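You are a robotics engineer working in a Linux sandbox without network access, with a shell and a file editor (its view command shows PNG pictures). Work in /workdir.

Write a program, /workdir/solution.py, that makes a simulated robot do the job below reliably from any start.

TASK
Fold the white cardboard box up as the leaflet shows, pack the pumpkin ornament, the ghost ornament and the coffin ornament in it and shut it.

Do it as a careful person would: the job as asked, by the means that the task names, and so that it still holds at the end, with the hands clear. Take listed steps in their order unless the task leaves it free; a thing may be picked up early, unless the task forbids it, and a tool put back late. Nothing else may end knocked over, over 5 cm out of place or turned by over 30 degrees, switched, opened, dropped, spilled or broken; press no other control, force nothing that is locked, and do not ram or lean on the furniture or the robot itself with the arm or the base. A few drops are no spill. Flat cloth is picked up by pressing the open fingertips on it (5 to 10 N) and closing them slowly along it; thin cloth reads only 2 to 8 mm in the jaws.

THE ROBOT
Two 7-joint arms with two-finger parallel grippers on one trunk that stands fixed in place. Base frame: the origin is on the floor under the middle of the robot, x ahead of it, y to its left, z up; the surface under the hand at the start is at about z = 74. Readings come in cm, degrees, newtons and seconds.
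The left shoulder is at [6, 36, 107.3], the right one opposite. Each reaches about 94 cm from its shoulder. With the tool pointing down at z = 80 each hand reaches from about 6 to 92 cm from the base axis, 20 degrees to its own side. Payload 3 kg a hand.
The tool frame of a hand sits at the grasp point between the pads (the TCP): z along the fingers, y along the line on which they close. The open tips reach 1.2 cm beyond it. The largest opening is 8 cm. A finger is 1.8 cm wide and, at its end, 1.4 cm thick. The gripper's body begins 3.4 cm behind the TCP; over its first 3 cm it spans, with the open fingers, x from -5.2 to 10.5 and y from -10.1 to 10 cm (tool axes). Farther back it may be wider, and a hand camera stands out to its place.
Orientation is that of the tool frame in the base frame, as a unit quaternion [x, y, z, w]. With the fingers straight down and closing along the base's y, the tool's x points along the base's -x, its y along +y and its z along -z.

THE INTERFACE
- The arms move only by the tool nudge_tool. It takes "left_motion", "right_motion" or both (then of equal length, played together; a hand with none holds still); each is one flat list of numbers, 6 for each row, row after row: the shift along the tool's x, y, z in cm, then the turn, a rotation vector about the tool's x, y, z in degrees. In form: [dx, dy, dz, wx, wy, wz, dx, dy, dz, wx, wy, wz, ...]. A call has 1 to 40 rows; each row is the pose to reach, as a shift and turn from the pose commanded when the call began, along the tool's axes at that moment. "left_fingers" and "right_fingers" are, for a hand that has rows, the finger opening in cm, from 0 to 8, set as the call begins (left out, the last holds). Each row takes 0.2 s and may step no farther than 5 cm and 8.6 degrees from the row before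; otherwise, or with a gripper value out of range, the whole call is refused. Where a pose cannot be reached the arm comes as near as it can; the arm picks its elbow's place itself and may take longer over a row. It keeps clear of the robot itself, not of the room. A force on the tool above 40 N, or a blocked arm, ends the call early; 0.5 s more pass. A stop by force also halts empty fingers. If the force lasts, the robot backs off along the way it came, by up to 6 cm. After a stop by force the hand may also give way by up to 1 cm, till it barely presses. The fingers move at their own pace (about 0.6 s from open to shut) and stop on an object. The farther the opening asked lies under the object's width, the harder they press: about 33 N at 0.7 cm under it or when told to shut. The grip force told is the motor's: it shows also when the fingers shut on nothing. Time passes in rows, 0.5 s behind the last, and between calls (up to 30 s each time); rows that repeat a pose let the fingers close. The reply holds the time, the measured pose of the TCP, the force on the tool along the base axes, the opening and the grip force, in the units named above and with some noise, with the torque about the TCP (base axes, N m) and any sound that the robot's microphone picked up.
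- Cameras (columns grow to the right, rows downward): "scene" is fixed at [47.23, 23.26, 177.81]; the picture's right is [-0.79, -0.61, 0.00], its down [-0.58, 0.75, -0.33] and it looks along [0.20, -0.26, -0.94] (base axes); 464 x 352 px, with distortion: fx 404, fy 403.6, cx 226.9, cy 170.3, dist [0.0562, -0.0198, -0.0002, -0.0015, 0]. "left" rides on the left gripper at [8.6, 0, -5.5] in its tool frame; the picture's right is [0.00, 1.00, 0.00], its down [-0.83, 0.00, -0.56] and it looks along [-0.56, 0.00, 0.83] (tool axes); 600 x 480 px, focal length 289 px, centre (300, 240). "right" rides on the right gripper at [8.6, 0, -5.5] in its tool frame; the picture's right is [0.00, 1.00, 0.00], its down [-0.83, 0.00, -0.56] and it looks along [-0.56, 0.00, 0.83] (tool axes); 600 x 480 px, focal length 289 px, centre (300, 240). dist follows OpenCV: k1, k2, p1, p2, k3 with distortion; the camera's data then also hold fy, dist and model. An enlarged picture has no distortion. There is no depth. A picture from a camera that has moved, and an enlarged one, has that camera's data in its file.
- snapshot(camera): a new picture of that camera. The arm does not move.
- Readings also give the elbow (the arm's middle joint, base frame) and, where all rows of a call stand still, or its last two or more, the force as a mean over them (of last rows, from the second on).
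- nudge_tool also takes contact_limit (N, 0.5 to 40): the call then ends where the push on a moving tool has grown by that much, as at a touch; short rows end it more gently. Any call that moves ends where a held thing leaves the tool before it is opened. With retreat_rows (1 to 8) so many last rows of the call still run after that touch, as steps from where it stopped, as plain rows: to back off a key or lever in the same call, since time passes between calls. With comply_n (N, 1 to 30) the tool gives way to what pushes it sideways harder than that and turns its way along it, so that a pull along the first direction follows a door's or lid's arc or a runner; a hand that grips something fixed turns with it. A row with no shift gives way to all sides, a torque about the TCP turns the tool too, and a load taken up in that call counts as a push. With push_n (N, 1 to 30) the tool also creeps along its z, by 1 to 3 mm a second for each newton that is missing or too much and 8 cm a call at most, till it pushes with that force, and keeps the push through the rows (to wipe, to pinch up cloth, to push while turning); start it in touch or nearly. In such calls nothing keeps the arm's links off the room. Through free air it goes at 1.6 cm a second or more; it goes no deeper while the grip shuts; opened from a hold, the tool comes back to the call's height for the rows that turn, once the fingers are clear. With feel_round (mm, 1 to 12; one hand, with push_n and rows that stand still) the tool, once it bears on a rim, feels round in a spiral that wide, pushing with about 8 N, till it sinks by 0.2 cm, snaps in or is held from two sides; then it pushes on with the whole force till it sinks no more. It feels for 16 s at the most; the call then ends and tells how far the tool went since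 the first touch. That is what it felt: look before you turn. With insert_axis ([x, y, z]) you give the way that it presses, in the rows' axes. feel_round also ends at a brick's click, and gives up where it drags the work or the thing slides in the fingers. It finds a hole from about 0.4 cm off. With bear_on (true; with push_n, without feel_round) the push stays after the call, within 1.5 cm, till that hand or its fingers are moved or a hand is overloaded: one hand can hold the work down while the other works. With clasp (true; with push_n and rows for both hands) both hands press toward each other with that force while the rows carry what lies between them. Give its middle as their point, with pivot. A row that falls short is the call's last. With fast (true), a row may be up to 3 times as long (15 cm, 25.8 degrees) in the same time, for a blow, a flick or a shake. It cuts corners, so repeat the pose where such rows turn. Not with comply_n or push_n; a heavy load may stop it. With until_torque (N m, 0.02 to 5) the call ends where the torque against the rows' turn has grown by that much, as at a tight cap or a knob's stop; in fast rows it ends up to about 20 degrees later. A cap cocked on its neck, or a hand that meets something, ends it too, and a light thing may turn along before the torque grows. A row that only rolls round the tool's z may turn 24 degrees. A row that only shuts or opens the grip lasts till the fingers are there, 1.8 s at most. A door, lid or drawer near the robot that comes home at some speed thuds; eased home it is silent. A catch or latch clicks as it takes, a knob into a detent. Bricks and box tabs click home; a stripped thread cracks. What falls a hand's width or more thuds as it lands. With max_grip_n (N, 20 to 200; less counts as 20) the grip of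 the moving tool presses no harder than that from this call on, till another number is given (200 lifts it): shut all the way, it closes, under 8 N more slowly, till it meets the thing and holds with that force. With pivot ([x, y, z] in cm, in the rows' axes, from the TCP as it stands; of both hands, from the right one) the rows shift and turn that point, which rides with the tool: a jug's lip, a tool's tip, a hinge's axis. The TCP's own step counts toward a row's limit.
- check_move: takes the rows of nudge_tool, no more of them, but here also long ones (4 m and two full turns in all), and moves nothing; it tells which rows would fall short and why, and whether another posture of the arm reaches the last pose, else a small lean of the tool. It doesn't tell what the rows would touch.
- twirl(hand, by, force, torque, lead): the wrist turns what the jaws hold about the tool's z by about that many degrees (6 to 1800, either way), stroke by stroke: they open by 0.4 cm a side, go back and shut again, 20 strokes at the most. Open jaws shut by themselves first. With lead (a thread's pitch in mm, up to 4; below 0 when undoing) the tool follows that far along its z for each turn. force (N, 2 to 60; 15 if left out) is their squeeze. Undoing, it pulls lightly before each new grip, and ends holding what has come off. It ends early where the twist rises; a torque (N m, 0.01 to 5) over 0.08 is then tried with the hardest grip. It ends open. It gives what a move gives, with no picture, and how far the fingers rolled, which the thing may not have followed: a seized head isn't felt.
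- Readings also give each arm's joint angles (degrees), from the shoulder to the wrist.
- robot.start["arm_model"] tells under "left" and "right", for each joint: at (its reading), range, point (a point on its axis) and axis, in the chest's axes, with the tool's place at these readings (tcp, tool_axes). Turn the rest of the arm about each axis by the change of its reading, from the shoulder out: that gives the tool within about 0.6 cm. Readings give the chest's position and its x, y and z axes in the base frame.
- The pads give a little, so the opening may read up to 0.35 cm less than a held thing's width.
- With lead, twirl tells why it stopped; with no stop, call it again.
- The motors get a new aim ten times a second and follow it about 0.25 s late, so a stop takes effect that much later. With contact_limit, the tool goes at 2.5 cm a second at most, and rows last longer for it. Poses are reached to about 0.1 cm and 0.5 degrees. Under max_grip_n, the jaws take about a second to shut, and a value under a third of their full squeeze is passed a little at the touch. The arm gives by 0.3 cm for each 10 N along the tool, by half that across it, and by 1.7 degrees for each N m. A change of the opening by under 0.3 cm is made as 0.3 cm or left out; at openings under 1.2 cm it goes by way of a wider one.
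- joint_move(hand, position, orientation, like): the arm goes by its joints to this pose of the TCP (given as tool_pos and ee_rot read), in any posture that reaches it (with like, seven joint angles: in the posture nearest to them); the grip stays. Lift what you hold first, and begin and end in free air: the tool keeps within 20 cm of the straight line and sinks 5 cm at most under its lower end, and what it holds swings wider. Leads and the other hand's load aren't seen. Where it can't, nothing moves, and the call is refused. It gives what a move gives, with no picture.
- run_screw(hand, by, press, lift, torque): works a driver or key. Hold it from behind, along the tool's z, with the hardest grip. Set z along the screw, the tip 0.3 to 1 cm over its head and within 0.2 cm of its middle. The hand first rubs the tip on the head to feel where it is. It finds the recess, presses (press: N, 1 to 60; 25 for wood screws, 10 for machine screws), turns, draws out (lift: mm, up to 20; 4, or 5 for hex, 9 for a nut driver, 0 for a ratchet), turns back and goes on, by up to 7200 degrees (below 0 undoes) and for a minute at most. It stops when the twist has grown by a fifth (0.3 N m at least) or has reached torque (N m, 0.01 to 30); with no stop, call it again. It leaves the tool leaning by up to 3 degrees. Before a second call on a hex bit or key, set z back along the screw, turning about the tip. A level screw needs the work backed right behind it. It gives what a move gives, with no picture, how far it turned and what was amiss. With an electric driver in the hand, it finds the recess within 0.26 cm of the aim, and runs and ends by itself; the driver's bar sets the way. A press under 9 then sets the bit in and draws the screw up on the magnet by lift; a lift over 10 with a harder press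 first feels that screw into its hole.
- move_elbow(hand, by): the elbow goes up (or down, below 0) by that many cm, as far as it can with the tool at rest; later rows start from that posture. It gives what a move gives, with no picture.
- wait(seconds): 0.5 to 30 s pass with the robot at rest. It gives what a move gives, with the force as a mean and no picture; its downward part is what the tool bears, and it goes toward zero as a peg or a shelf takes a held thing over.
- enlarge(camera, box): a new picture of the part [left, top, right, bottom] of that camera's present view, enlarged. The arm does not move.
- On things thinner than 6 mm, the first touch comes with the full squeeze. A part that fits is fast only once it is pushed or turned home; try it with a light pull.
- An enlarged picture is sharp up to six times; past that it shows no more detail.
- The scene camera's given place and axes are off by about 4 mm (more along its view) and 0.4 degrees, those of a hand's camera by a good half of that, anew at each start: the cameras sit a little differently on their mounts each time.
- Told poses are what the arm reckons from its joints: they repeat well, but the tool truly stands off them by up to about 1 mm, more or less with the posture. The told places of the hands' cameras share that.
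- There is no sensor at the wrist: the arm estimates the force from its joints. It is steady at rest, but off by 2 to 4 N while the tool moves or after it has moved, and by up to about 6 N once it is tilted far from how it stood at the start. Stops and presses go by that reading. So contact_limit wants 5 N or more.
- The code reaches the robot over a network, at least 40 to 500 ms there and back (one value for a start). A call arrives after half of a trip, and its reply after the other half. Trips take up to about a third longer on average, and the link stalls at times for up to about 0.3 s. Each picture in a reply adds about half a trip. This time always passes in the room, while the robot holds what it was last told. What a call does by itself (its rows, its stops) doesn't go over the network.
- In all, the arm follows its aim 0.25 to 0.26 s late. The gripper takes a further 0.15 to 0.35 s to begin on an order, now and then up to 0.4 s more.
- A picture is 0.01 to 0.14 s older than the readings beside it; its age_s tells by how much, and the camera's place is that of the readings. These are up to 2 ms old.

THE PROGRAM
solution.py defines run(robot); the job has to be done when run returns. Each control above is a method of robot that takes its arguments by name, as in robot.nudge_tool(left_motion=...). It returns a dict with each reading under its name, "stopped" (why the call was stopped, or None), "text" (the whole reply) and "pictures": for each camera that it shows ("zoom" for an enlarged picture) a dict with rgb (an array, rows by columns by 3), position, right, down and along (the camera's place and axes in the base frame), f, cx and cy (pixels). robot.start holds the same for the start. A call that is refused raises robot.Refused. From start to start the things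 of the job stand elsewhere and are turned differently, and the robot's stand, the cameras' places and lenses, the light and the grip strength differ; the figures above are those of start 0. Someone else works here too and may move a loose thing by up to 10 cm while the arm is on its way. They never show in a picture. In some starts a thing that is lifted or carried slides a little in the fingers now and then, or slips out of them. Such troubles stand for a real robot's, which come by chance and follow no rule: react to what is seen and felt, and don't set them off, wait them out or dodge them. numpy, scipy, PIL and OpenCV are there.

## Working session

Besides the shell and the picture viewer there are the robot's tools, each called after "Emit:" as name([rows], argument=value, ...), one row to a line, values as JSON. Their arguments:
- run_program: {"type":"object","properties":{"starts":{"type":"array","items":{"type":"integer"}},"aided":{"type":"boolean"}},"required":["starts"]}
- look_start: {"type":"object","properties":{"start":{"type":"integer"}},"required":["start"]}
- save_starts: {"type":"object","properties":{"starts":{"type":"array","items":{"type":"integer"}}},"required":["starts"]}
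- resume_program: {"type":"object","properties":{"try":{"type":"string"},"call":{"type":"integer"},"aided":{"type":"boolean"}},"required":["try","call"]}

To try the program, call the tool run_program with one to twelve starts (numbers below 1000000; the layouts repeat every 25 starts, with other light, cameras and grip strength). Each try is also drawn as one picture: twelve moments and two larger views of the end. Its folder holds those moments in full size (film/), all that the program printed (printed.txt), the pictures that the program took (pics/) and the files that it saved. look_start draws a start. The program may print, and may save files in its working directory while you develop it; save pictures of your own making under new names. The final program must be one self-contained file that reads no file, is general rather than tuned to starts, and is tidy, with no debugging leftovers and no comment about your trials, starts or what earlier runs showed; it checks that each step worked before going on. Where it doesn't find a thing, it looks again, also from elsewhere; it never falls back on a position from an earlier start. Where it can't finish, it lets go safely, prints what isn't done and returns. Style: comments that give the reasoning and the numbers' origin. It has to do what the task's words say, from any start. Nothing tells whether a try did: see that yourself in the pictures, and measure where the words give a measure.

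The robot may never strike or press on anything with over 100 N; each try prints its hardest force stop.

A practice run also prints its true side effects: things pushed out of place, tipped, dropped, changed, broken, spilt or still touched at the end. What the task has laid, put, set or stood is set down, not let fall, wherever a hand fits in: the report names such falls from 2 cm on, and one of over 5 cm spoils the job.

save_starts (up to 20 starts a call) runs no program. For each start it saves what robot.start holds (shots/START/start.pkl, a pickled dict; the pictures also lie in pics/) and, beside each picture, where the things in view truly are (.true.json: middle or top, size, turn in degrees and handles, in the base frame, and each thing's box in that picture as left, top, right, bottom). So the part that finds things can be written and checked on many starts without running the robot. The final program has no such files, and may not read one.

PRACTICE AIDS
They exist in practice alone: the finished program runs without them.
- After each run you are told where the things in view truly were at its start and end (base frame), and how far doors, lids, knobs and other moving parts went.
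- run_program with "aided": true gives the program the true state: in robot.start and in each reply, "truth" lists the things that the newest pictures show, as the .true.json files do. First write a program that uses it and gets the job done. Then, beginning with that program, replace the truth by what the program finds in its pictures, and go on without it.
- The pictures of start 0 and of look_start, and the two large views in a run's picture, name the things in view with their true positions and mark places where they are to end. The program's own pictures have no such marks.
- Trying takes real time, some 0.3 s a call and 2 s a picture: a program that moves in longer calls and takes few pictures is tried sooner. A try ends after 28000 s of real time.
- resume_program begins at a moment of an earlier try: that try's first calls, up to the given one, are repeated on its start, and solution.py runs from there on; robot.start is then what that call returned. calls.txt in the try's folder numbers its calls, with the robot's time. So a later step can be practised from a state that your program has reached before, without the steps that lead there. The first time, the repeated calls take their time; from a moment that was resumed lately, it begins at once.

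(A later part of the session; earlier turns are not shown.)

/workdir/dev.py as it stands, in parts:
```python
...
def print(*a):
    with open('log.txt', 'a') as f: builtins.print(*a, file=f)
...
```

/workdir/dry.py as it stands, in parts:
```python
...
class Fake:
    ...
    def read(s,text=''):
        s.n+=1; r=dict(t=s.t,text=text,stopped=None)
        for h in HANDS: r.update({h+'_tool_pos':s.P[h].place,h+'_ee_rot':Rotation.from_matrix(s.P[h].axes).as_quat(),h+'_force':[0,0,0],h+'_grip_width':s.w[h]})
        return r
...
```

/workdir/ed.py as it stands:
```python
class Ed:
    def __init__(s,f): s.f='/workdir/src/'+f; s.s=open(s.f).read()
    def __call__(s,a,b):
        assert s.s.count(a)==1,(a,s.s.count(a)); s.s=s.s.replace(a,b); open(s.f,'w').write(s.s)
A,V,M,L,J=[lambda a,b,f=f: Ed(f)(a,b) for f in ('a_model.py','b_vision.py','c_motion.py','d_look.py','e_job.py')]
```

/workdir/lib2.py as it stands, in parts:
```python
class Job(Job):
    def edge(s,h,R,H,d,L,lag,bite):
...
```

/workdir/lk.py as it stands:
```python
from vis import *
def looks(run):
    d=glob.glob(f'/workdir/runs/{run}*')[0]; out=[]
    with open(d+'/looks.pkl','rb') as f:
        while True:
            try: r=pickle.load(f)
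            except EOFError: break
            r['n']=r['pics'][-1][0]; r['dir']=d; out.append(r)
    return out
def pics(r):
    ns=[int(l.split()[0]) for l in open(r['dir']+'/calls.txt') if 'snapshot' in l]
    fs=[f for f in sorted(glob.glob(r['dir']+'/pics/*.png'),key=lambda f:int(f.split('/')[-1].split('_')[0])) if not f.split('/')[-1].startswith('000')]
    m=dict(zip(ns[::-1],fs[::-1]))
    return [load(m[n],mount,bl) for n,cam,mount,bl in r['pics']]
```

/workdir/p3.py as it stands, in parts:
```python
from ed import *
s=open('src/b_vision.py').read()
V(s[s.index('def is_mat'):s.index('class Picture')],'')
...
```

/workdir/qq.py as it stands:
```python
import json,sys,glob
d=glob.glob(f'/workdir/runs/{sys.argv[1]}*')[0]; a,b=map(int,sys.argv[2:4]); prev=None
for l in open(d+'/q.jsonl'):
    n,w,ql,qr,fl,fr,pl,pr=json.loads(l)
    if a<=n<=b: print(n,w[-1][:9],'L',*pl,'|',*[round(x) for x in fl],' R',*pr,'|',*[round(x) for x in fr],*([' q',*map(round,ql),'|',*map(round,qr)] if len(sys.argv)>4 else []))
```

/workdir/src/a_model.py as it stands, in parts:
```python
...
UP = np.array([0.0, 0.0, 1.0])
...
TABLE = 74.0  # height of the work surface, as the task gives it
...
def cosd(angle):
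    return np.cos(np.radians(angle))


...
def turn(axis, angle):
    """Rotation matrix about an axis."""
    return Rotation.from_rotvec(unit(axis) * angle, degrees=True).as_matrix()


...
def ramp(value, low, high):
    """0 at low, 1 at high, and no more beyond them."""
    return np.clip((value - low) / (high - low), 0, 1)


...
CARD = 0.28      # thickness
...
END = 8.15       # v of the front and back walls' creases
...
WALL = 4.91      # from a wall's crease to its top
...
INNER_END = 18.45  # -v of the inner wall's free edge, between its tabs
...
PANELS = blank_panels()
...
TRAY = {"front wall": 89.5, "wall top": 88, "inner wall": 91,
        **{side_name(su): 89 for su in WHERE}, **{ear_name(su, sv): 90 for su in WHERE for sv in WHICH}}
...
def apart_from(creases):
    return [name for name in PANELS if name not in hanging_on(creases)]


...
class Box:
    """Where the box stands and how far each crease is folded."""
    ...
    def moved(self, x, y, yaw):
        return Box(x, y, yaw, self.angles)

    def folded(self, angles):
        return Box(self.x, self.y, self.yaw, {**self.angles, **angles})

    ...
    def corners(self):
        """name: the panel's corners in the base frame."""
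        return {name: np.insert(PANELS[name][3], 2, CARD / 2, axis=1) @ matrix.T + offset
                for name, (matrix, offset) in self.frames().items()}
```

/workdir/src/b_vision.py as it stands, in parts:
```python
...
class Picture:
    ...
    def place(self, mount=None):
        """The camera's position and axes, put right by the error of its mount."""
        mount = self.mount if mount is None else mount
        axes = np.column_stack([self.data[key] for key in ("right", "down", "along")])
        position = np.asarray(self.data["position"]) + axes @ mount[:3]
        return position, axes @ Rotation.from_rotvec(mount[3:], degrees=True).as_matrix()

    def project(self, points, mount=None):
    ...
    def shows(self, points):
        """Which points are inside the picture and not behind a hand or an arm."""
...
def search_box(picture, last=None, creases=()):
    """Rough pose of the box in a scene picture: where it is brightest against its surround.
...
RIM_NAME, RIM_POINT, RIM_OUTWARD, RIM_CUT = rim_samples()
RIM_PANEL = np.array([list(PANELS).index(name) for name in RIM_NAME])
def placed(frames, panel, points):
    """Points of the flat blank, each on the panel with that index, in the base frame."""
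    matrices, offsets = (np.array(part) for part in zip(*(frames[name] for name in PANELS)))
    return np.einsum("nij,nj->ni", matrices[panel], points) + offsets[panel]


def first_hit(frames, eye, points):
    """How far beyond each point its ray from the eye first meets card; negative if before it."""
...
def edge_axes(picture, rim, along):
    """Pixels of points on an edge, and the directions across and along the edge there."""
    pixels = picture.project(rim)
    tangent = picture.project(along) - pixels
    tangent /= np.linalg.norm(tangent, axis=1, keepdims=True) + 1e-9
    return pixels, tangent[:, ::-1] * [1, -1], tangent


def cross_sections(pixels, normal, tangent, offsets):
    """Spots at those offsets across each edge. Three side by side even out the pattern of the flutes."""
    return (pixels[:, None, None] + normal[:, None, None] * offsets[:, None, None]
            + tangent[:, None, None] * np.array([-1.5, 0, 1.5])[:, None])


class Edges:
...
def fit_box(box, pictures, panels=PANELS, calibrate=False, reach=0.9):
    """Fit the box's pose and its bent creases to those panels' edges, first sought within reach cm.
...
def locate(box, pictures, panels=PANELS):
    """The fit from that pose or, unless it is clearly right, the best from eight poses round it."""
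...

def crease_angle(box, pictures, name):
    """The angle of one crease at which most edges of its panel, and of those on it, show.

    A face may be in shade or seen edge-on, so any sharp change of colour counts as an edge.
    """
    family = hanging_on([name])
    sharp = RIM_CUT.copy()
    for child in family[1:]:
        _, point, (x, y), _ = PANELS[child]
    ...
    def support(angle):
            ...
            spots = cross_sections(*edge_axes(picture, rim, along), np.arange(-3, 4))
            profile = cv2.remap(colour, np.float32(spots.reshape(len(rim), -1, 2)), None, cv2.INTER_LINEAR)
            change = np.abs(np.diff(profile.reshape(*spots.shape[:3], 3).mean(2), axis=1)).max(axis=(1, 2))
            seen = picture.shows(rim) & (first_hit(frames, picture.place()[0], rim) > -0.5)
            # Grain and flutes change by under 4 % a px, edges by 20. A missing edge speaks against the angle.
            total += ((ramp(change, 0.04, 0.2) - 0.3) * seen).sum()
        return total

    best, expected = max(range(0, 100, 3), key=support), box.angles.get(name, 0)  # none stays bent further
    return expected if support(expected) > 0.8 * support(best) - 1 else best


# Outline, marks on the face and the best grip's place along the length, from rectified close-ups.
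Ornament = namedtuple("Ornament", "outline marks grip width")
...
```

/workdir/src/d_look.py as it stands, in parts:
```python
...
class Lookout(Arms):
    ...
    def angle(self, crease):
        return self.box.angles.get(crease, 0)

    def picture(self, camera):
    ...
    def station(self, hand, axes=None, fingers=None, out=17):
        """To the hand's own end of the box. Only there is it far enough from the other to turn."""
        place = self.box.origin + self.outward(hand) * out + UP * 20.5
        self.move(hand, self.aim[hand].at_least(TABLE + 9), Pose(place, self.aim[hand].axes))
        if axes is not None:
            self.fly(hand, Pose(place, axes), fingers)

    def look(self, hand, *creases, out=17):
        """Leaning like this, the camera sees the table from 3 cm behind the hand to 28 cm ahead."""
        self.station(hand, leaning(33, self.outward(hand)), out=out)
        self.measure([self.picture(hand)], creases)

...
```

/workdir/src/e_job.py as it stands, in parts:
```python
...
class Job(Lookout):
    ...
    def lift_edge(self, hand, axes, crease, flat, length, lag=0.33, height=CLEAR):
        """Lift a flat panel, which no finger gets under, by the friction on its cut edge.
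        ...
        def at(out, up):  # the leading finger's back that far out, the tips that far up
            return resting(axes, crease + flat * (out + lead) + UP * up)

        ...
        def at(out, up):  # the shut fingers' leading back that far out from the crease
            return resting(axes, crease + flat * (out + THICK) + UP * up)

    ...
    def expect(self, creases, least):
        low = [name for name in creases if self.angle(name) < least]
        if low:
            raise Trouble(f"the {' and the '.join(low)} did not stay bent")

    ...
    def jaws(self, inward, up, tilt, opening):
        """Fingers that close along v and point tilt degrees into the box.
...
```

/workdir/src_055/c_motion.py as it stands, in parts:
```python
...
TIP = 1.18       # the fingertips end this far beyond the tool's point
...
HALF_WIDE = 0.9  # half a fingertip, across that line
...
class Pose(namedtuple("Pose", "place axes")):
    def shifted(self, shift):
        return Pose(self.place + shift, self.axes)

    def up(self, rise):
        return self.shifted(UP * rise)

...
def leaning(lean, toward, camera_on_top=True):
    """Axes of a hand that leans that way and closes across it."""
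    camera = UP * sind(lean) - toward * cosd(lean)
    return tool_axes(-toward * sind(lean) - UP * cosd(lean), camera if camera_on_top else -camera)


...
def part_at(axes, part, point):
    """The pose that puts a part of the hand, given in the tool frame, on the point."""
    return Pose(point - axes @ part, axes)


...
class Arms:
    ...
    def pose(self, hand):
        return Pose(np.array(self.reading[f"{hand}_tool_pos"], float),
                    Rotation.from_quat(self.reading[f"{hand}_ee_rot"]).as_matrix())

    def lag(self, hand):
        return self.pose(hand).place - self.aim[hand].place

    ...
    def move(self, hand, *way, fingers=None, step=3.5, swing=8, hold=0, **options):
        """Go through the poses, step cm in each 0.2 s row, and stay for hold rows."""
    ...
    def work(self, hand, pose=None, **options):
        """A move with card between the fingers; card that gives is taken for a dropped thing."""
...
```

```bash
cd /workdir; for s in 111 112 114 117 124 163 170 172; do echo "--- $s"; grep -E -B1 "Trying|STOP|Not done|Traceback|   at " runs/057_start$s/log.txt | grep -v "^--" | cut -c1-210 | head -24; tail -1 runs/057_start$s/log.txt; done
```

```text
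--- 111
  [161] look r s0.90 (60.8,20.5,-179) e[-0.11  0.12 -0.26] FBE=91/91 NBE=15/92
Trying to fold the back ears: the near back ear did not stay bent
   at expect < fold_ears  {'l': array([60.58, 37.33, 94.53]), 'r': array([61.01,  3.4 , 94.46])}
  [362] right hand out of reach, approached as far as the arm can: row 1
  [370] STOP stopped in row 4 (right hand): the force on the tool passed its limit at 40 N (the readings are from after the stop); the commanded pose is now the me
Trying to fold the flap and the wings: stopped in row 4 (right hand): the force on the tool passed its limit at 40 N (the readings are from after the stop); the commanded pose is now the measured one
   at move < lift_edge < bend_inward < fold_wing < fold_lid_panels  {'l': array([63.54,  4.45, 75.8 ]), 'r': array([50.43, -1.09, 75.5 ])}
  [416] right hand out of reach, approached as far as the arm can: row 1
  [424] STOP stopped in row 5 (right hand): the force on the tool passed its limit at 40 N (the readings are from after the stop); the commanded pose is now the me
Trying to fold the flap and the wings: stopped in row 5 (right hand): the force on the tool passed its limit at 40 N (the readings are from after the stop); the commanded pose is now the measured one
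   at move < lift_edge < bend_inward < fold_wing < fold_lid_panels off[0.2 0.1] {'l': array([63.8 ,  4.59, 75.8 ]), 'r': array([50.89, -0.98, 75.5 ])}
end [699] t1493 box(59,18,-180) FW=89 BW=88 lid=94 flap=86 fw=93 nw=90
--- 112
  [318] feel z75.51 off[0.  0.3]
  [320] STOP stopped in row 4 (right hand): the force on the tool passed its limit at 40 N (the readings are from after the stop); the commanded pose is now the me
Trying to fold the flap and the wings: stopped in row 4 (right hand): the force on the tool passed its limit at 40 N (the readings are from after the stop); the commanded pose is now the measured one
   at move < lift_edge < bend_inward < fold_wing < fold_lid_panels off[0.  0.3] {'l': array([63.5 ,  2.56, 75.85]), 'r': array([50.43, -2.97, 75.49])}
  [350] look l s0.29 (63.5,16.8,178) e[ 0.02 -3.42 -2.79] fw=82/94 flap=88/0 nw=40/0 4s
Trying to fold the flap and the wings: the box is not where it should be
   at measure < measure < measure < find_box off[-0.   3.7] {'l': array([ 38.02,  41.37, 100.  ]), 'r': array([ 38.03, -41.41, 100.  ])}
  [376] look l s0.28 (63.5,16.9,178) e[ 0.04 -3.33 -2.73] fw=83/94 flap=87/0 nw=39/0 4s
Trying to fold the flap and the wings: the box is not where it should be
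   at measure < measure < measure < find_box off[-0.   3.7] {'l': array([38.03, 41.39, 99.99]), 'r': array([ 38.01, -41.43, 100.01])}
  [402] look l s0.27 (63.5,16.8,178) e[ 0.04 -3.36 -2.81] fw=82/94 flap=87/0 nw=39/0 4s
Trying to fold the flap and the wings: the box is not where it should be
   at measure < measure < measure < find_box off[-0.   3.7] {'l': array([ 37.98,  41.32, 100.01]), 'r': array([ 37.99, -41.41,  99.96])}
end [402] t780 box(64,20,-179) FW=89 BW=-0 lid=0 flap=0 fw=94 nw=0
--- 114
  [48] look l s0.90 (65.5,20.0,170) e[ 0.03 -0.14 -0.37]
  [55] STOP stopped in row 3 (left hand): the force on the tool passed its limit at 40 N (the readings are from after the stop); the commanded pose is now the mea
Trying to raise the sides: stopped in row 3 (left hand): the force on the tool passed its limit at 40 N (the readings are from after the stop); the commanded pose is now the measured one
   at move < lift_edge < bend_inward < raise_side < raise_sides  {'l': array([50.19, 16.07, 75.56]), 'r': array([63.38,  8.04, 75.77])}
  [369] feel z75.51 off[-0.1  0.2]
  [371] STOP stopped in row 4 (right hand): the force on the tool passed its limit at 40 N (the readings are from after the stop); the commanded pose is now the me
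Trying to fold the flap and the wings: stopped in row 4 (right hand): the force on the tool passed its limit at 40 N (the readings are from after the stop); the commanded pose is now the measured one
   at move < lift_edge < bend_inward < fold_wing < fold_lid_panels off[-0.1  0.2] {'l': array([63.65,  3.85, 75.91]), 'r': array([50.73, -1.74, 75.52])}
  [639] look l s0.65 (59.2,17.4,-180) e[-0.01 -0.13  0.17] lid=75/94
Trying to shut the lid: the lid did not stay shut
   at shut  {'l': array([59.29, 43.35, 94.44]), 'r': array([59.41,  0.39, 94.44])}
  [681] look l s0.60 (59.2,17.4,-180) e[-0.   -0.12  0.24] lid=75/94
Trying to shut the lid: the lid did not stay shut
   at shut  {'l': array([58.55, 43.31, 94.55]), 'r': array([59.75,  0.33, 94.52])}
end [681] t1381 box(59,18,-180) FW=89 BW=88 lid=94 flap=85 fw=92 nw=90
--- 117
  [249] press lag[ 0.42 -0.15  1.15] F26 off[ 0.1 -0.3] WT=90 IW=90
  [250] STOP stopped in row 5 (left hand): the held thing left the tool; the commanded pose is now the measured one
  [314] right hand out of reach, approached as far as the arm can: row 1
  [322] STOP stopped in row 4 (right hand): the force on the tool passed its limit at 40 N (the readings are from after the stop); the commanded pose is now the me
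Trying to fold the flap and the wings: stopped in row 4 (right hand): the force on the tool passed its limit at 40 N (the readings are from after the stop); the commanded pose is now the measured one
   at move < lift_edge < bend_inward < fold_wing < fold_lid_panels off[0.2 0.1] {'l': array([63.57,  1.77, 75.8 ]), 'r': array([50.56, -3.82, 75.53])}
end [597] t1112 box(64,9,-180) FW=89 BW=88 lid=94 flap=86 fw=91 nw=90
--- 124
  [241] roll_front_wall off[0.  0.2] FW=89 WT=90 IW=72
  [242] STOP stopped in row 1 (left hand): the held thing left the tool; the commanded pose is now the measured one
  [463] look l s0.92 (63.5,12.3,-180) e[ 0.07 -0.17  0.  ]
  [465] STOP stopped in row 5 (right hand): the held thing left the tool; the commanded pose is now the measured one
Trying to pack the pumpkin: stopped in row 5 (right hand): the held thing left the tool; the commanded pose is now the measured one
   at move < pack off[-0.1  0.2] {'l': array([63.49, 45.32, 94.59]), 'r': array([ 57.68, -24.96,  81.61])}
end [592] t1173 box(64,13,-180) FW=89 BW=88 lid=94 flap=85 fw=94 nw=90
--- 163
  [320] left hand out of reach, approached as far as the arm can: row 1
  [328] STOP stopped in row 4 (left hand): the force on the tool passed its limit at 40 N (the readings are from after the stop); the commanded pose is now the mea
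Trying to fold the flap and the wings: stopped in row 4 (left hand): the force on the tool passed its limit at 40 N (the readings are from after the stop); the commanded pose is now the measured one
   at move < lift_edge < bend_inward < fold_wing < fold_lid_panels  {'l': array([50.39, 23.55, 75.51]), 'r': array([63.49, 18.12, 75.83])}
  [375] left hand out of reach, approached as far as the arm can: row 1
  [383] STOP stopped in row 3 (left hand): the force on the tool passed its limit at 40 N (the readings are from after the stop); the commanded pose is now the mea
Trying to fold the flap and the wings: stopped in row 3 (left hand): the force on the tool passed its limit at 40 N (the readings are from after the stop); the commanded pose is now the measured one
   at move < lift_edge < bend_inward < fold_wing < fold_lid_panels  {'l': array([50.29, 23.66, 75.52]), 'r': array([63.57, 17.96, 75.83])}
  [430] left hand out of reach, approached as far as the arm can: row 1
  [438] STOP stopped in row 6 (left hand): the force on the tool passed its limit at 40 N (the readings are from after the stop); the commanded pose is now the mea
Trying to fold the flap and the wings: stopped in row 6 (left hand): the force on the tool passed its limit at 40 N (the readings are from after the stop); the commanded pose is now the measured one
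   at move < lift_edge < bend_inward < fold_wing < fold_lid_panels off[ 0.2 -0.2] {'l': array([50.88, 23.56, 75.55]), 'r': array([63.49, 18.  , 75.84])}
  [485] left hand out of reach, approached as far as the arm can: row 1
  [493] STOP stopped in row 4 (left hand): the force on the tool passed its limit at 40 N (the readings are from after the stop); the commanded pose is now the mea
Trying to fold the flap and the wings: stopped in row 4 (left hand): the force on the tool passed its limit at 40 N (the readings are from after the stop); the commanded pose is now the measured one
   at move < lift_edge < bend_inward < fold_wing < fold_lid_panels  {'l': array([51.53, 23.73, 75.49]), 'r': array([64.27, 17.77, 75.82])}
end [493] t970 box(64,0,-2) FW=89 BW=-0 lid=0 flap=0 fw=94 nw=0
--- 170
  [279] look r s0.34 (59.1,9.5,-0) e[-0.5   0.25  0.6 ] NS=89/83 FS=89/83 FW=90/0 WT=88/5 IW=91/-0
Trying to lock the front wall: the box is not where it should be
   at measure < measure < measure < look < seat_tabs < lock_front_wall off[-1.4 -0. ] NS=83 {'l': array([60.27, 42.26, 94.48]), 'r': array([61.24, -1.62, 94.48])}
  [306] look l s0.48 (60.1,9.2,-0) e[ 0.48 -0.07  0.93] NS=89/83 FS=89/83 FW=90/0 WT=88/5 IW=91/-0 4s
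Trying to lock the front wall: the box is not where it should be
   at measure < measure < measure < find_box  {'l': array([ 38.01,  41.39, 100.01]), 'r': array([ 38.01, -41.44,  99.98])}
  [332] look l s0.48 (60.1,9.2,-0) e[ 0.49 -0.08  0.95] NS=89/83 FS=89/83 FW=90/0 WT=88/5 IW=91/-0 4s
Trying to lock the front wall: the box is not where it should be
   at measure < measure < measure < find_box  {'l': array([ 38.01,  41.37, 100.04]), 'r': array([ 37.98, -41.45, 100.02])}
  [358] look l s0.48 (60.1,9.2,-0) e[ 0.47 -0.09  0.94] NS=89/83 FS=89/83 FW=90/0 WT=88/5 IW=91/-0 4s
Trying to lock the front wall: the box is not where it should be
   at measure < measure < measure < find_box  {'l': array([ 38.  ,  41.41, 100.04]), 'r': array([ 37.97, -41.4 ,  99.99])}
end [358] t689 box(60,9,-1) FW=0 BW=-0 lid=0 flap=0 fw=0 nw=0
--- 172
  [240] roll_front_wall FW=89 WT=82 IW=85
  [242] STOP stopped in row 1 (right hand): the held thing left the tool; the commanded pose is now the measured one
  [251] press lag[0.24 0.21 1.46] F26 off[0.1 0.2] WT=90 IW=90
  [252] STOP stopped in row 6 (right hand): the held thing left the tool; the commanded pose is now the measured one
end [535] t1047 box(64,-2,0) FW=89 BW=88 lid=94 flap=85 fw=93 nw=90
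```

```bash
cd /workdir && grep -A16 "lock_front_wall\[" runs/057_start170/log.txt | cut -c1-160; python3 qq.py 057_start170 214 232; python3 rep.py 057 2>/dev/null | grep -v "out of reach\|STOP\|Trying\|   at " | cut -c1-170 | head -50; cat t8.py
```

```text
== [194] lock_front_wall[] t394
  [209] press lag[0.17 0.02 1.05] F24 off[0.1 0.2] FS=90 NS=91
  [210] square_sides off[0.1 0.2]
  [214] look r s0.85 (61.0,9.3,1) e[ 0.04 -0.15  0.35]
  [221] feel z75.39 off[-0.   0.2]
  [226] lift_edge off[-0.   0.3] WT=5
  [233] raise_front_wall off[-0.   0.3]
  [242] roll_front_wall off[-0.   0.4] FS=83 NS=83
  [252] press lag[0.17 0.16 1.31] F27 off[-0.5  0.2] NS=89
  [261] press lag[0.19 0.17 1.3 ] F27 off[-1.   0.1]
  [270] press lag[0.15 0.19 1.37] F29 off[-1.4 -0. ]
  [279] look r s0.34 (59.1,9.5,-0) e[-0.5   0.25  0.6 ] NS=89/83 FS=89/83 FW=90/0 WT=88/5 IW=91/-0
Trying to lock the front wall: the box is not where it should be
   at measure < measure < measure < look < seat_tabs < lock_front_wall off[-1.4 -0. ] NS=83 {'l': array([60.27, 42.26, 94.48]), 'r': array([61.24, -1.62, 94.48]
  [306] look l s0.48 (60.1,9.2,-0) e[ 0.48 -0.07  0.93] NS=89/83 FS=89/83 FW=90/0 WT=88/5 IW=91/-0 4s
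Trying to lock the front wall: the box is not where it should be
   at measure < measure < measure < find_box  {'l': array([ 38.01,  41.39, 100.01]), 'r': array([ 38.01, -41.44,  99.98])}
215 station L 60.74 12.55 76.66 | -2 -1 24  R 61.39 -7.66 94.53 | 0 -1 -2
216 station L 60.75 12.55 76.66 | -1 -1 23  R 61.39 -7.7 94.56 | -2 -1 0
217 lift_edge L 60.74 12.56 76.66 | -1 -1 23  R 61.43 -11.02 90.02 | -1 0 0
218 lift_edge L 60.74 12.56 76.66 | -2 -1 24  R 61.49 -11.03 76.5 | -1 0 1
219 lift_edge L 60.74 12.56 76.66 | -2 -1 23  R 61.47 -11.07 75.72 | -2 0 1
220 lift_edge L 60.74 12.57 76.66 | -1 -1 24  R 61.44 -11.08 75.43 | -1 -1 1
221 lift_edge L 60.74 12.57 76.66 | -1 -1 23  R 61.47 -11.02 75.39 | -2 -2 7
222 lift_edge L 60.74 12.57 76.66 | -2 -1 23  R 61.47 -11.02 75.39 | 0 -1 3
223 lift_edge L 60.74 12.57 76.66 | -2 -1 23  R 61.46 -10.07 75.39 | -2 -6 2
224 lift_edge L 60.74 12.57 76.7 | -1 0 24  R 61.46 -10.02 75.39 | -1 -7 2
225 lift_edge L 60.77 12.7 76.7 | -1 2 24  R 61.47 -8.65 79.0 | 0 -10 2
226 lift_edge L 60.77 12.71 76.7 | -2 2 23  R 61.5 -12.36 79.2 | -2 1 0
227 raise_fro L 60.77 12.71 76.7 | -1 2 23  R 61.56 -13.73 82.21 | 0 0 0
228 raise_fro L 60.77 12.71 76.7 | -2 2 23  R 61.53 -11.0 76.17 | 0 -1 0
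229 raise_fro L 60.78 12.71 76.7 | -1 1 23  R 61.43 -10.89 75.44 | 0 -1 1
230 raise_fro L 60.78 12.7 76.7 | -1 1 23  R 61.18 0.6 81.22 | 0 -2 -1
232 raise_fro L 60.78 12.7 76.7 | -1 2 24  R 61.12 3.49 80.92 | 0 -2 0
## 111 | DONE end [699] t1493 box(59,18,-180) FW=89 BW=88 lid=94 flap=86 fw=93 nw=90
   [161] look r s0.90 (60.8,20.5,-179) e[-0.11 0.12 -0.26] FBE=91/91 NBE=15/92
   [661] look r s0.67 (59.0,18.0,-180) e[0. 0.08 0.02] BW=21/22
## 112 | end [402] t780 box(64,20,-179) FW=89 BW=-0 lid=0 flap=0 fw=94 nw=0
   [67] look l s0.68 (73.2,16.1,151) e[ 0.05 -0.22 -0.22] NS=83/84
   [350] look l s0.29 (63.5,16.8,178) e[ 0.02 -3.42 -2.79] fw=82/94 flap=88/0 nw=40/0 4s
   [376] look l s0.28 (63.5,16.9,178) e[ 0.04 -3.33 -2.73] fw=83/94 flap=87/0 nw=39/0 4s
   [402] look l s0.27 (63.5,16.8,178) e[ 0.04 -3.36 -2.81] fw=82/94 flap=87/0 nw=39/0 4s
   dev stop
## 114 | end [681] t1381 box(59,18,-180) FW=89 BW=88 lid=94 flap=85 fw=92 nw=90
   [116] look l s0.68 (66.3,19.7,169) e[ 0.03 -0.06 -0.07] NS=84/85
   [415] look r s0.99 (63.8,21.4,-179) e[ 0.03 -0.28 -0.3 ]
   [436] look r s0.98 (63.8,21.5,-179) e[ 0.05 -0.29 0.04] fw=94/93 nw=95/95
   [639] look l s0.65 (59.2,17.4,-180) e[-0.01 -0.13 0.17] lid=75/94
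   [665] look l s0.56 (59.3,17.3,-178) e[ 0.08 -0.18 1.59] flap=67/85 BW=90/88 lid=87/94
   [681] look l s0.60 (59.2,17.4,-180) e[-0. -0.12 0.24] lid=75/94
   dev stop
## 115 | DONE end [550] t1083 box(62,14,-180) FW=89 BW=88 lid=94 flap=86 fw=93 nw=89
   [542] look l s0.65 (62.4,14.0,179) e[-0.05 -0.03 -0.78] lid=93/94
## 117 | DONE end [597] t1112 box(64,9,-180) FW=89 BW=88 lid=94 flap=86 fw=91 nw=90
   [37] right hand would fall short: row 2 (row 2: the arm is stretched; short by 2.4 cm and 0.0 degrees; no clear posture reaches the last pose from here; it does with t
## 119 | DONE end [542] t1040 box(64,12,-180) FW=89 BW=88 lid=94 flap=85 fw=93 nw=90
## 121 | DONE end [544] t1058 box(61,16,-180) FW=89 BW=88 lid=93 flap=86 fw=92 nw=90
## 123 | DONE end [540] t1064 box(59,19,-180) FW=89 BW=88 lid=95 flap=85 fw=94 nw=90
   [159] look r s0.97 (60.7,20.3,-179) e[-0.07 0.35 -0.44] FBE=91/91 NBE=91/91
## 124 | DONE end [592] t1173 box(64,13,-180) FW=89 BW=88 lid=94 flap=85 fw=94 nw=90
   [62] bend_inward off[ 1.1 -0.4] NS=81
   [86] look l s0.95 (61.1,19.6,180) e[ 0.07 -0.3 -0.07]
## 163 | end [493] t970 box(64,0,-2) FW=89 BW=-0 lid=0 flap=0 fw=94 nw=0
   [265] look r s0.92 (61.0,10.2,2) e[0.1 0.07 0.38] FW=90/90 WT=88/81 IW=91/98
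   dev stop
## 170 | end [358] t689 box(60,9,-1) FW=0 BW=-0 lid=0 flap=0 fw=0 nw=0
   [37] right hand would fall short: row 1, 2 (row 1: the arm is stretched; short by 6.1 cm and 6.0 degrees; no clear posture reaches the last pose from here)
   [226] lift_edge off[-0. 0.3] WT=5
   [261] press lag[0.19 0.17 1.3 ] F27 off[-1. 0.1]
   [270] press lag[0.15 0.19 1.37] F29 off[-1.4 -0. ]
   [279] look r s0.34 (59.1,9.5,-0) e[-0.5 0.25 0.6 ] NS=89/83 FS=89/83 FW=90/0 WT=88/5 IW=91/-0
   [306] look l s0.48 (60.1,9.2,-0) e[ 0.48 -0.07 0.93] NS=89/83 FS=89/83 FW=90/0 WT=88/5 IW=91/-0 4s
   [332] look l s0.48 (60.1,9.2,-0) e[ 0.49 -0.08 0.95] NS=89/83 FS=89/83 FW=90/0 WT=88/5 IW=91/-0 4s
   [358] look l s0.48 (60.1,9.2,-0) e[ 0.47 -0.09 0.94] NS=89/83 FS=89/83 FW=90/0 WT=88/5 IW=91/-0 4s
   dev stop
## 172 | DONE end [535] t1047 box(64,-2,0) FW=89 BW=88 lid=94 flap=85 fw=93 nw=90
   [496] look l s0.75 (63.8,-2.3,-0) e[-0. -0.12 -0.19] BW=22/-0
from lk import *
import sys
ims=[]
for a in sys.argv[1:]:
    run,n=a.split(':')
    for r in looks(run):
        if str(r['n'])==n:
            x,y,yaw,A=r['true']; b=Box(x,y,yaw,A)
            for p in pics(r): ims.append(overlay(b,p)[:320])
sheet(ims,2)
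```

```bash
cd /workdir && cat > t17.py <<'EOF'
import json,numpy as np,glob,re,sys
for d in sorted(glob.glob(f'runs/{sys.argv[1]}*')):
    Q={}
    for l in open(d+'/q.jsonl'):
        n,w,ql,qr,fl,fr,pl,pr=json.loads(l); Q[n]=(np.array([pl,pr]),np.array([fl,fr]))
    for l in open(d+'/log.txt'):
        m=re.match(r'\s+\[(\d+)\] lift_edge (.*)',l)
        if not m or sys.argv[2] not in m[2]: continue
        n=int(m[1]); h=np.linalg.norm(Q[n][0]-Q[n-1][0],axis=1).argmax(); P=lambda k:Q[k][0][h]
        f=(P(n)-P(n-1))*[1,1,0]; f/=np.linalg.norm(f)
        print(d[5:8],d[-3:],m[2],'|',' '.join(f'{(P(k)-P(n))@f+2:.2f},{P(k)[2]-P(n-2)[2]:.2f}:{Q[k][1][h]@f:.0f}' for k in range(n-4,n+1)),'| holder',np.round(Q[n-1][0][1-h]-Q[n-3][0][1-h],2))
EOF
python3 t17.py 057 WT; python3 t17.py 055_start1[034] WT | head -6; grep -h "turns from" runs/057_start170/*.txt | head -3; ls runs/057_start170
```

```text
057 111 WT=11 | 0.77,-0.01:1 0.77,0.00:2 -0.13,0.00:10 -1.69,3.63:10 2.00,3.72:-1 | holder [ 0.03 -0.09  0.02]
057 112 WT=11 | 0.65,0.01:-1 0.65,0.01:-2 -0.06,0.00:7 -1.71,3.66:7 2.00,3.73:-1 | holder [-0.01 -0.13 -0.02]
057 114 WT=11 IW=2 | 0.71,0.00:-0 0.71,0.01:-0 -0.05,0.00:9 -1.69,3.69:10 2.00,3.67:-1 | holder [ 0.01 -0.14 -0.01]
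057 115 WT=10 | 0.65,-0.02:1 0.64,-0.02:1 -0.20,0.00:9 -1.73,3.66:9 2.00,3.81:-0 | holder [ 0.04 -0.16  0.  ]
057 117 WT=10 | 0.79,-0.01:-0 0.79,-0.01:-0 -0.08,0.00:8 -1.64,3.55:7 2.00,3.76:-1 | holder [ 0.04 -0.1   0.01]
057 119 WT=9 | 0.71,-0.03:0 0.72,-0.03:-0 -0.12,0.00:6 -1.53,3.55:8 2.00,3.74:-1 | holder [ 0.04 -0.08  0.  ]
057 121 WT=10 IW=2 | 0.73,0.01:1 0.73,0.01:1 -0.09,0.00:8 -1.70,3.69:9 2.00,3.83:-0 | holder [ 0.02 -0.15  0.  ]
057 123 WT=11 | 0.76,-0.02:1 0.76,-0.02:1 -0.11,0.00:8 -1.69,3.67:8 2.00,3.70:0 | holder [ 0.05 -0.12  0.02]
057 124 WT=11 IW=2 | 0.68,0.00:-1 0.72,0.00:-2 0.02,0.00:10 -1.55,3.62:9 2.00,3.70:-0 | holder [ 0.03 -0.15  0.02]
057 163 WT=10 | 0.68,-0.02:3 0.68,-0.01:2 -0.04,0.00:10 -1.64,3.54:10 2.00,3.82:1 | holder [-0.01  0.15 -0.01]
057 170 off[-0.   0.3] WT=5 | 0.66,0.00:1 -0.29,0.00:6 -0.34,0.00:7 -1.71,3.61:9 2.00,3.81:-1 | holder [0.03 0.13 0.04]
057 172 off[0.1 0.2] WT=7 | 0.69,0.00:1 0.69,0.00:0 -0.17,0.00:9 -1.59,3.50:9 2.00,3.75:0 | holder [0.04 0.13 0.03]
055 104 WT=11 | 0.78,-0.01:0 0.63,-0.03:2 -0.07,0.00:8 -1.69,3.63:8 2.00,3.73:-0 | holder [ 0.   -0.17  0.01]
055 106 WT=10 IW=3 | 0.82,0.00:-3 0.67,-0.02:1 -0.12,0.00:8 -1.63,3.69:7 2.00,3.67:-1 | holder [ 0.03 -0.15  0.02]
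055 107 WT=11 | 0.73,0.04:1 0.54,-0.03:0 -0.16,0.00:6 -1.72,3.77:9 2.00,3.76:-0 | holder [ 0.03 -0.08  0.03]
055 108 WT=11 IW=3 | 0.80,0.04:-1 0.62,0.02:-1 -0.13,0.00:7 -1.68,3.81:7 2.00,3.72:-0 | holder [ 0.   -0.11  0.01]
055 109 WT=11 | 0.77,0.00:2 0.56,0.03:2 -0.14,0.00:10 -1.66,3.76:10 2.00,3.66:2 | holder [ 0.01 -0.13  0.01]
055 130 WT=10 | 0.82,0.02:-1 0.64,0.02:-1 -0.13,0.00:7 -1.57,3.62:8 2.00,3.76:-1 | holder [ 0.01 -0.09 -0.02]
calls.txt
film
film.png
log.txt
looks.pkl
pics
printed.txt
q.jsonl
solution.py
state.jsonl
```

```bash
cd /workdir && python3 t8.py 057_start114:639 057_start114:681 057_start115:542 057_start111:161
```

```text
(no output)
```

View /workdir/v/a.png

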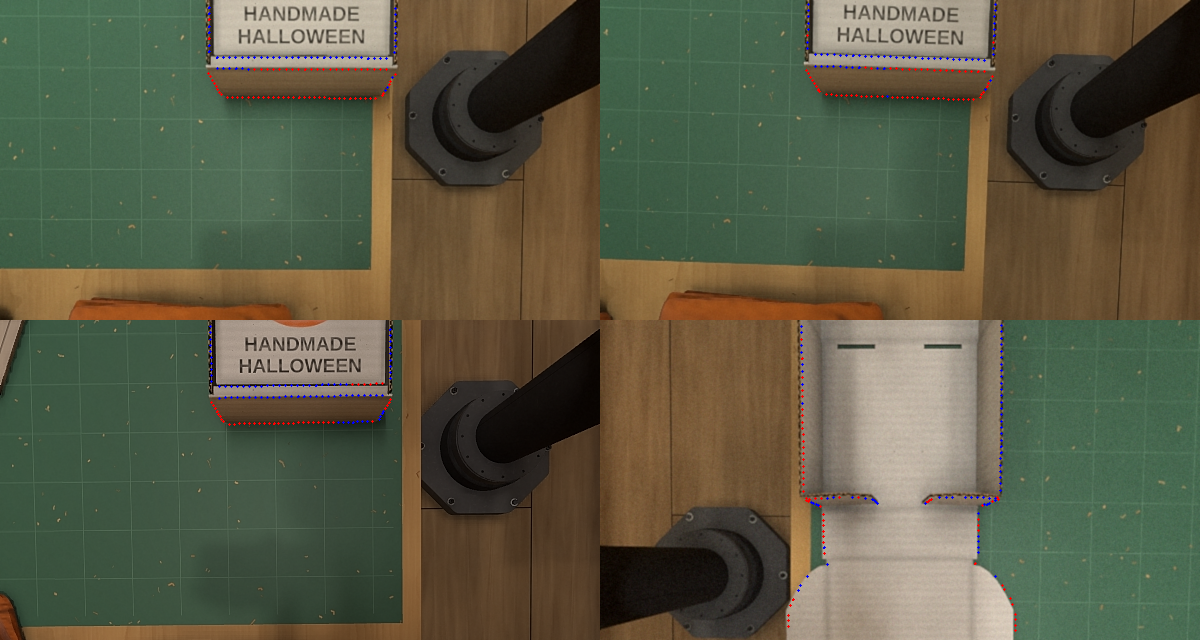

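```bash
cd /workdir && cat > e3.py <<'EOF'
from ed import *
J('''        return np.clip(bite - 0.6, 0, 0.6)  # the push itself takes up to 0.6 cm
''','''        return further
''')
J('''        # Past 45 degrees the edge''','''        further = np.clip(bite - self.lag(hand) @ flat - 0.1, 0, 0.6)  # the box gives by 0.1 cm
        # Past 45 degrees the edge''')
J('''            crease = crease - flat * self.lift_edge(hand, axes, crease, flat, length, height=height)
''','''            tilted = turn(np.cross(flat, UP), 3) @ axes  # so that the trailing finger can't catch on the table's rim
            crease = crease - flat * self.lift_edge(hand, tilted, crease, flat, length, height=height)
''')
J('''        box, hand = self.box, self.box.front
        if box.corners()["inner wall"][:, 2].max() < TABLE + 0.9:
            axes = self.jaws(0, 0, -6, 0).axes
            self.station(hand, axes)
            self.lift_edge(hand, axes, box.at(0, -END - WALL, 0), -box.v, INNER_END - END - WALL, lag=0.27)

        def tip(inward, up, lean=25):
            return part_at(leaning(lean, -box.v), [HALF_WIDE, 0, TIP], box.at(0, inward - END, up))
''','''        box, hand, further = self.box, self.box.front, 0
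        if box.corners()["inner wall"][:, 2].max() < TABLE + 0.9:
            axes = self.jaws(0, 0, -6, 0).axes
            self.station(hand, axes)
            further = self.lift_edge(hand, axes, box.at(0, -END - WALL, 0), -box.v, INNER_END - END - WALL, lag=0.3)

        def tip(inward, up, lean=25):
            return part_at(leaning(lean, -box.v), [HALF_WIDE, 0, TIP], box.at(0, inward + further - END, up))
''')
J("tip(-10.1, 0.35, 3), tip(-9.9, 1.2, 12), tip(-9.3, 2.4, 22)","tip(-10.05, 0.3, 3), tip(-9.75, 1.1, 12), tip(-9.15, 2.3, 22)")
J('''        self.box = box.folded({"front wall": 51, "wall top": 32})
''','''        self.box = box.folded({"front wall": 51, "wall top": 32})
        self.look(hand, "front wall")
        self.expect(["front wall"], 30)
''')
J('''        self.box = box.folded(TRAY)
        self.look(hand, "front wall", out=11)
''','''        self.box = box.folded(TRAY if self.clicks else {"front wall": 52, "wall top": 48, "inner wall": 58})
        self.look(hand, "front wall", out=11)
''')
J('''            self.lift_edge(hand, axes, crease, box.v, length)
''','''            crease -= box.v * self.lift_edge(hand, axes, crease, box.v, length)
''')
J('''        self.look(front, "lid", out=26)
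''','''        self.look(back, "lid", out=12)  # from here a raised lid would stand out against the mat
''')
M('''            self.move(hand, pose.up(-depth).shifted(inward * expected), step=0.2, hold=3)''','''            self.work(hand, pose.up(-depth).shifted(inward * expected), step=0.2, hold=3)''')
M('''        self.move(hand, pose.up(0 if touching else 0.4), step=0.4, hold=2)''','''        self.work(hand, pose.up(0 if touching else 0.4), step=0.4, hold=2)''')
L('''        first, scene = self.strip is None, self.picture("scene")
        rough = search_box(scene, None if first else self.box, creases)
        self.box = fit_box(rough, [scene], apart_from(creases), reach=1.5)[0]''','''        first, last, sure = self.strip is None, self.box, apart_from(creases)
        scene = self.picture("scene")
        rough = search_box(scene, None if first else last, creases)
        self.box = rough = fit_box(rough, [scene], sure, reach=1.5)[0]''')
L('''                self.box = fit_box(self.box, pictures, calibrate=True, reach=reach)[0]
''','''                self.box = fit_box(self.box, pictures, calibrate=True, reach=reach)[0]
        else:  # from afar a flat panel can pass for the end of the box, so more starts are tried
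            starts = [last] + [rough.moved(*rough.at(0, v, 0)[:2], rough.yaw) for v in (0, -3, 3)]
            self.box = max((locate(start, pictures, sure) for start in starts), key=lambda fit: fit[1])[0]
''')
V('''        rim, along = (placed(frames, RIM_PANEL[pick], RIM_POINT[pick] + UP * CARD / 2 + shift)
                      for shift in (0, 0.1 * np.cross(UP, RIM_OUTWARD[pick])))
''','''        rim, along, inner, above = (placed(frames, RIM_PANEL[pick], RIM_POINT[pick] + UP * CARD / 2 + shift)
                                    for shift in (0, 0.1 * np.cross(UP, RIM_OUTWARD[pick]),
                                                  -0.5 * RIM_OUTWARD[pick], UP))
        lit = np.abs((above - rim)[:, 2]) > cosd(50)  # a face that lies as flat as this must look white
''')
V('''            # Grain and flutes change by under 4 % a px, edges by 20. A missing edge speaks against the angle.
            total += ((ramp(change, 0.04, 0.2) - 0.3) * seen).sum()''','''            white = ndimage.map_coordinates(picture.white, picture.project(inner).T[::-1], order=1, mode="nearest")
            card = np.where(lit, ramp(white, 0.4, 0.6), 1)
            # Grain and flutes change by under 4 % a px, edges by 20. A missing edge speaks against the angle.
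            total += ((ramp(change, 0.04, 0.2) * card - 0.3) * seen).sum()''')
EOF
python3 e3.py; cat > t18.py <<'EOF'
# angle scan on recorded looks: as recorded (expected = prior) and, for looks before a fold, with the fold wrongly expected
from t12 import *
import multiprocessing as mp
REST={'side':83,'ear':90,'wing':94,'flap':62}
def one(run):
    out=[]; LL=looks(run); n=0
    for i,r in enumerate(LL):
        if not r['true'] or i==0: continue
        x,y,yaw,A=r['true']; px,py,pyaw,PA=r['prior']
        if np.hypot(x-px,y-py)>2: continue
        P=pics(r); b=Box(x,y,yaw,PA); tests=[(c,b) for c in r['creases'] if c in A]
        nxt=LL[i+1] if i+1<len(LL) else None
        if not r['creases'] and nxt and nxt['creases'] and len(nxt['pics'])==1 and nxt['pics'][0][1]==r['pics'][0][1]:
            tests+=[(c,b.folded({c:nxt['prior'][3].get(c,0)})) for c in nxt['creases'] if c in A and c not in('front wall','lid')]
        for c,bb in tests:
            a=crease_angle(bb,P,c); n+=1
            if abs(a-A[c])>9: out.append(f"{r['n']}:{c}={a:.0f}/{A[c]:.0f}(e{bb.angles.get(c,0):.0f})")
    return run,n,out
with mp.Pool(2) as p:
    for run,n,out in p.imap(one,[r[5:] for r in sorted(glob.glob(f'runs/{sys.argv[1]}*'))]): print(run[9:],n,*out)
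EOF
time python3 t18.py 057
```

```text
111 33
112 13 49:near side=12/0(e83)
114 24
115 21
117 24
119 21
121 21 47:near side=15/0(e83)
123 21
124 21 48:near side=27/0(e83)
163 22
170 22 279:front wall=81/0(e90) 302:front wall=81/0(e90) 302:wall top=88/5(e88) 302:inner wall=91/-0(e91) 328:front wall=81/0(e90) 328:wall top=88/5(e88) 328:inner wall=91/-0(e91) 354:front wall=81/0(e90) 354:wall top=88/5(e88) 354:inner wall=91/-0(e91)
172 21 67:near side=63/84(e83) 496:back wall=24/-0(e0) 527:lid=78/94(e92)
real	0m18.485s
user	0m31.491s
sys	0m1.058s
```

```bash
cd /workdir && python3 t8.py 057_start172:67 057_start112:67 && cat > t19.py <<'EOF'
from t12 import *
import inspect
src=open('src/b_vision.py').read(); a=src.index('def crease_angle'); b=src.index('    best, expected = max')
exec(src[a:b].replace('crease_angle','curve')+'    return [round(support(a)) for a in range(0,100,6)]\n')
for run,n,c,ang in [('057_start172',67,'near side',{}),('057_start112',67,'near side',{}),('057_start170',279,'front wall',{'front wall':51,'wall top':32,'inner wall':0}),('057_start170',279,'front wall',{'front wall':52,'wall top':48,'inner wall':58}),('057_start170',302,'front wall',{'front wall':51,'wall top':32,'inner wall':0})]:
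    r=[r for r in looks(run) if r['pics'][0][0]==n][0]; x,y,yaw,A=r['true']
    print(run,n,curve(Box(x,y,yaw,{**r['prior'][3],**ang}),pics(r),c))
EOF
python3 t19.py; python3 t18.py 055 | grep : | cut -c1-200
```

```text
057_start172 67 [-23, -23, -23, -23, -23, -23, -23, -23, -19, -6, 29, 43, -9, -3, 36, 0, -4]
057_start112 67 [-23, -23, -23, -23, -23, -23, -23, -23, -14, -7, 21, 25, -12, -14, 48, 45, 0]
057_start170 279 [-4, -6, -6, -8, -9, -10, -11, -16, -23, -4, -4, -25, -4, 2, 2, 2, 2]
057_start170 279 [-11, -6, -5, -11, -12, -16, -11, -20, -26, -27, -36, -35, -36, -36, 9, 9, 9]
104 21 48:near side=15/0(e83)
108 21 48:near side=15/0(e83)
128 17 48:near side=18/0(e83)Traceback (most recent call last):
  File "/workdir/t19.py", line 6, in <module>
    r=[r for r in looks(run) if r['pics'][0][0]==n][0]; x,y,yaw,A=r['true']
      ~~~~~~~~~~~~~~~~~~~~~~~~~~~~~~~~~~~~~~~~~~~~~^^^
IndexError: list index out of range
```

View /workdir/v/a.png

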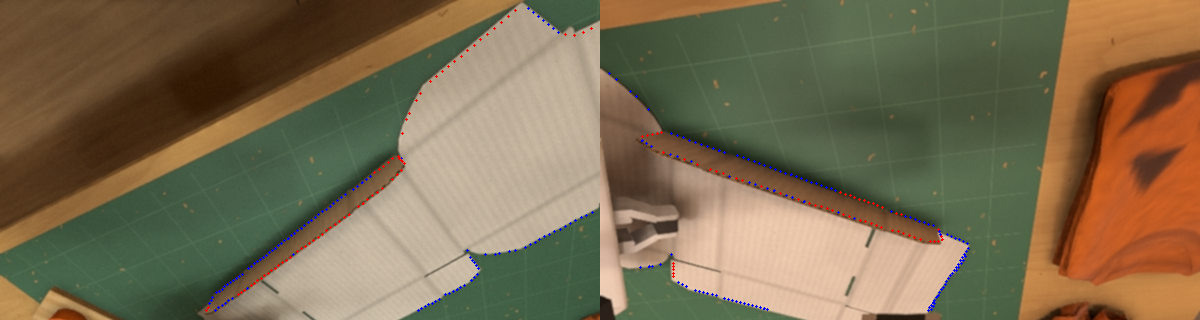

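```bash
cd /workdir && python3 - <<'EOF'
s=open('src/b_vision.py').read(); a=s.index('def crease_angle'); b=s.index('# Outline, marks on the face')
s=s[:a]+'''def edge_support(box, pictures, name):
    """How well the edges of one panel, and of those on it, show where the box has them.

    A face may be in shade or seen edge-on, so any sharp change of colour counts as an edge.
    """
    family, frames, sharp = hanging_on([name]), box.frames(), RIM_CUT.copy()
    for child in family[1:]:
        _, point, (x, y), _ = PANELS[child]
        if box.angles.get(child, 0) > 45:
            sharp |= (RIM_NAME == child) & (np.abs((RIM_POINT[:, :2] - point) @ [y, -x]) < 0.01)
    pick = sharp & np.isin(RIM_NAME, family)
    rim, along, inner, above = (placed(frames, RIM_PANEL[pick], RIM_POINT[pick] + UP * CARD / 2 + shift)
                                for shift in (0, 0.1 * np.cross(UP, RIM_OUTWARD[pick]), -0.5 * RIM_OUTWARD[pick], UP))
    lit = np.abs((above - rim)[:, 2]) > cosd(50)  # a face that lies as flat as this must look white
    total = 0
    for picture in pictures:
        spots = cross_sections(*edge_axes(picture, rim, along), np.arange(-3, 4))
        profile = cv2.remap(picture.log, np.float32(spots.reshape(len(rim), -1, 2)), None, cv2.INTER_LINEAR)
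        change = np.abs(np.diff(profile.reshape(*spots.shape[:3], 3).mean(2), axis=1)).max(axis=(1, 2))
        white = ndimage.map_coordinates(picture.white, picture.project(inner).T[::-1], order=1, mode="nearest")
        seen = picture.shows(rim) & (first_hit(frames, picture.place()[0], rim) > -0.5)
        # Grain and flutes change by under 4 % a px, edges by 20. A missing edge speaks against the box.
        total += ((ramp(change, 0.04, 0.2) * np.where(lit, ramp(white, 0.4, 0.6), 1) - 0.3) * seen).sum()
    return total


def scan_crease(box, pictures, name):
    """The box with one crease at the angle that shows best; as it is, if that shows half as well."""
    shapes = [box] + [box.folded(shape) for shape in FRONT_SHAPES.values() if name == "front wall"]
    trials = [shape.folded({name: angle}) for shape in shapes for angle in range(0, 100, 3)]  # none stays bent further
    supports = [edge_support(trial, pictures, name) for trial in trials]
    enough = max(supports) - abs(max(supports)) / 2 - 1
    return box if edge_support(box, pictures, name) > enough else trials[np.argmax(supports)]


'''+s[b:]
open('src/b_vision.py','w').write(s)
EOF
cat > e4.py <<'EOF'
from ed import *
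V('''        self.white = white / np.percentile(white, 97)
''','''        self.white = white / np.percentile(white, 97)
        self.log = cv2.GaussianBlur(np.log(self.rgb + 15), (0, 0), 0.7)
''')
L("box = box.folded({crease: crease_angle(box, pictures, crease)})","box = scan_crease(box, pictures, crease)")
A('''

def hanging_on(creases):''','''# Where the three creases of the front wall come to rest after each stroke, as long as it isn't locked.
FRONT_SHAPES = {stroke: dict(zip(("front wall", "wall top", "inner wall"), angles)) for stroke, angles in
                (("lifted", (0, 7, 0)), ("raised", (51, 32, 3)), ("rolled", (52, 48, 58)))}


def hanging_on(creases):''')
J('box.folded({"front wall": 51, "wall top": 32})','box.folded(FRONT_SHAPES["raised"])')
J('{"front wall": 52, "wall top": 48, "inner wall": 58}','FRONT_SHAPES["rolled"]')
EOF
python3 e4.py; sed -i 's/a=crease_angle(bb,P,c)/a=scan_crease(bb,P,c).angles.get(c,0)/' t18.py; time python3 t18.py "05[257]" | grep : | cut -c1-260
```

```text
101 22 164:near back ear=0/91(e0)
102 24 164:near back ear=0/92(e0)
103 19 163:near back ear=0/92(e0)
105 17 233:far back ear=0/90(e0) 233:near back ear=0/91(e0)
116 19 162:far back ear=0/90(e0) 162:near back ear=0/92(e0)
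118 24 160:far back ear=0/90(e0) 272:inner wall=54/98(e0)
122 19 68:near side=66/83(e0) 163:far back ear=0/90(e0)
104 21 48:near side=15/0(e83)
108 21 48:near side=15/0(e83)
128 17 48:near side=18/0(e83)
112 13 49:near side=12/0(e83)
117 24 173:near front ear=90/-1(e90)
121 21 47:near side=15/0(e83)
124 21 48:near side=27/0(e83)
170 22 279:front wall=90/0(e90) 302:front wall=81/0(e90) 302:wall top=88/5(e88) 302:inner wall=91/-0(e91) 328:wall top=88/5(e88) 328:inner wall=91/-0(e91) 354:front wall=81/0(e90) 354:wall top=88/5(e88) 354:inner wall=91/-0(e91)
172 21 496:back wall=24/-0(e0) 527:lid=78/94(e92)
real	0m39.932s
user	1m15.377s
sys	0m1.383s
```

```bash
cd /workdir && python3 t8.py 057_start170:279 057_start170:306 057_start117:173 && cat > t19.py <<'EOF'
from t12 import *
for run,n in [('057_start170',279),('057_start170',306)]:
    r=[r for r in looks(run) if r['n']==n][0]; x,y,yaw,A=r['true']; b=Box(x,y,yaw,A)
    print(n,{k:round(edge_support(b.folded(s),pics(r),'front wall')) for k,s in {**FRONT_SHAPES,'tray':TRAY,'true':{}}.items()})
r=[r for r in looks('057_start117') if r['n']==173][0]; x,y,yaw,A=r['true']; b=Box(x,y,yaw,A)
print([round(edge_support(b.folded({'near front ear':a}),pics(r),'near front ear')) for a in range(0,100,6)])
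EOF
python3 t19.py
```

```text
279 {'lifted': -4, 'raised': -4, 'rolled': -27, 'tray': 9, 'true': -4}Traceback (most recent call last):
  File "/workdir/t19.py", line 3, in <module>
    r=[r for r in looks(run) if r['n']==n][0]; x,y,yaw,A=r['true']; b=Box(x,y,yaw,A)
      ~~~~~~~~~~~~~~~~~~~~~~~~~~~~~~~~~~~~^^^
IndexError: list index out of range
```

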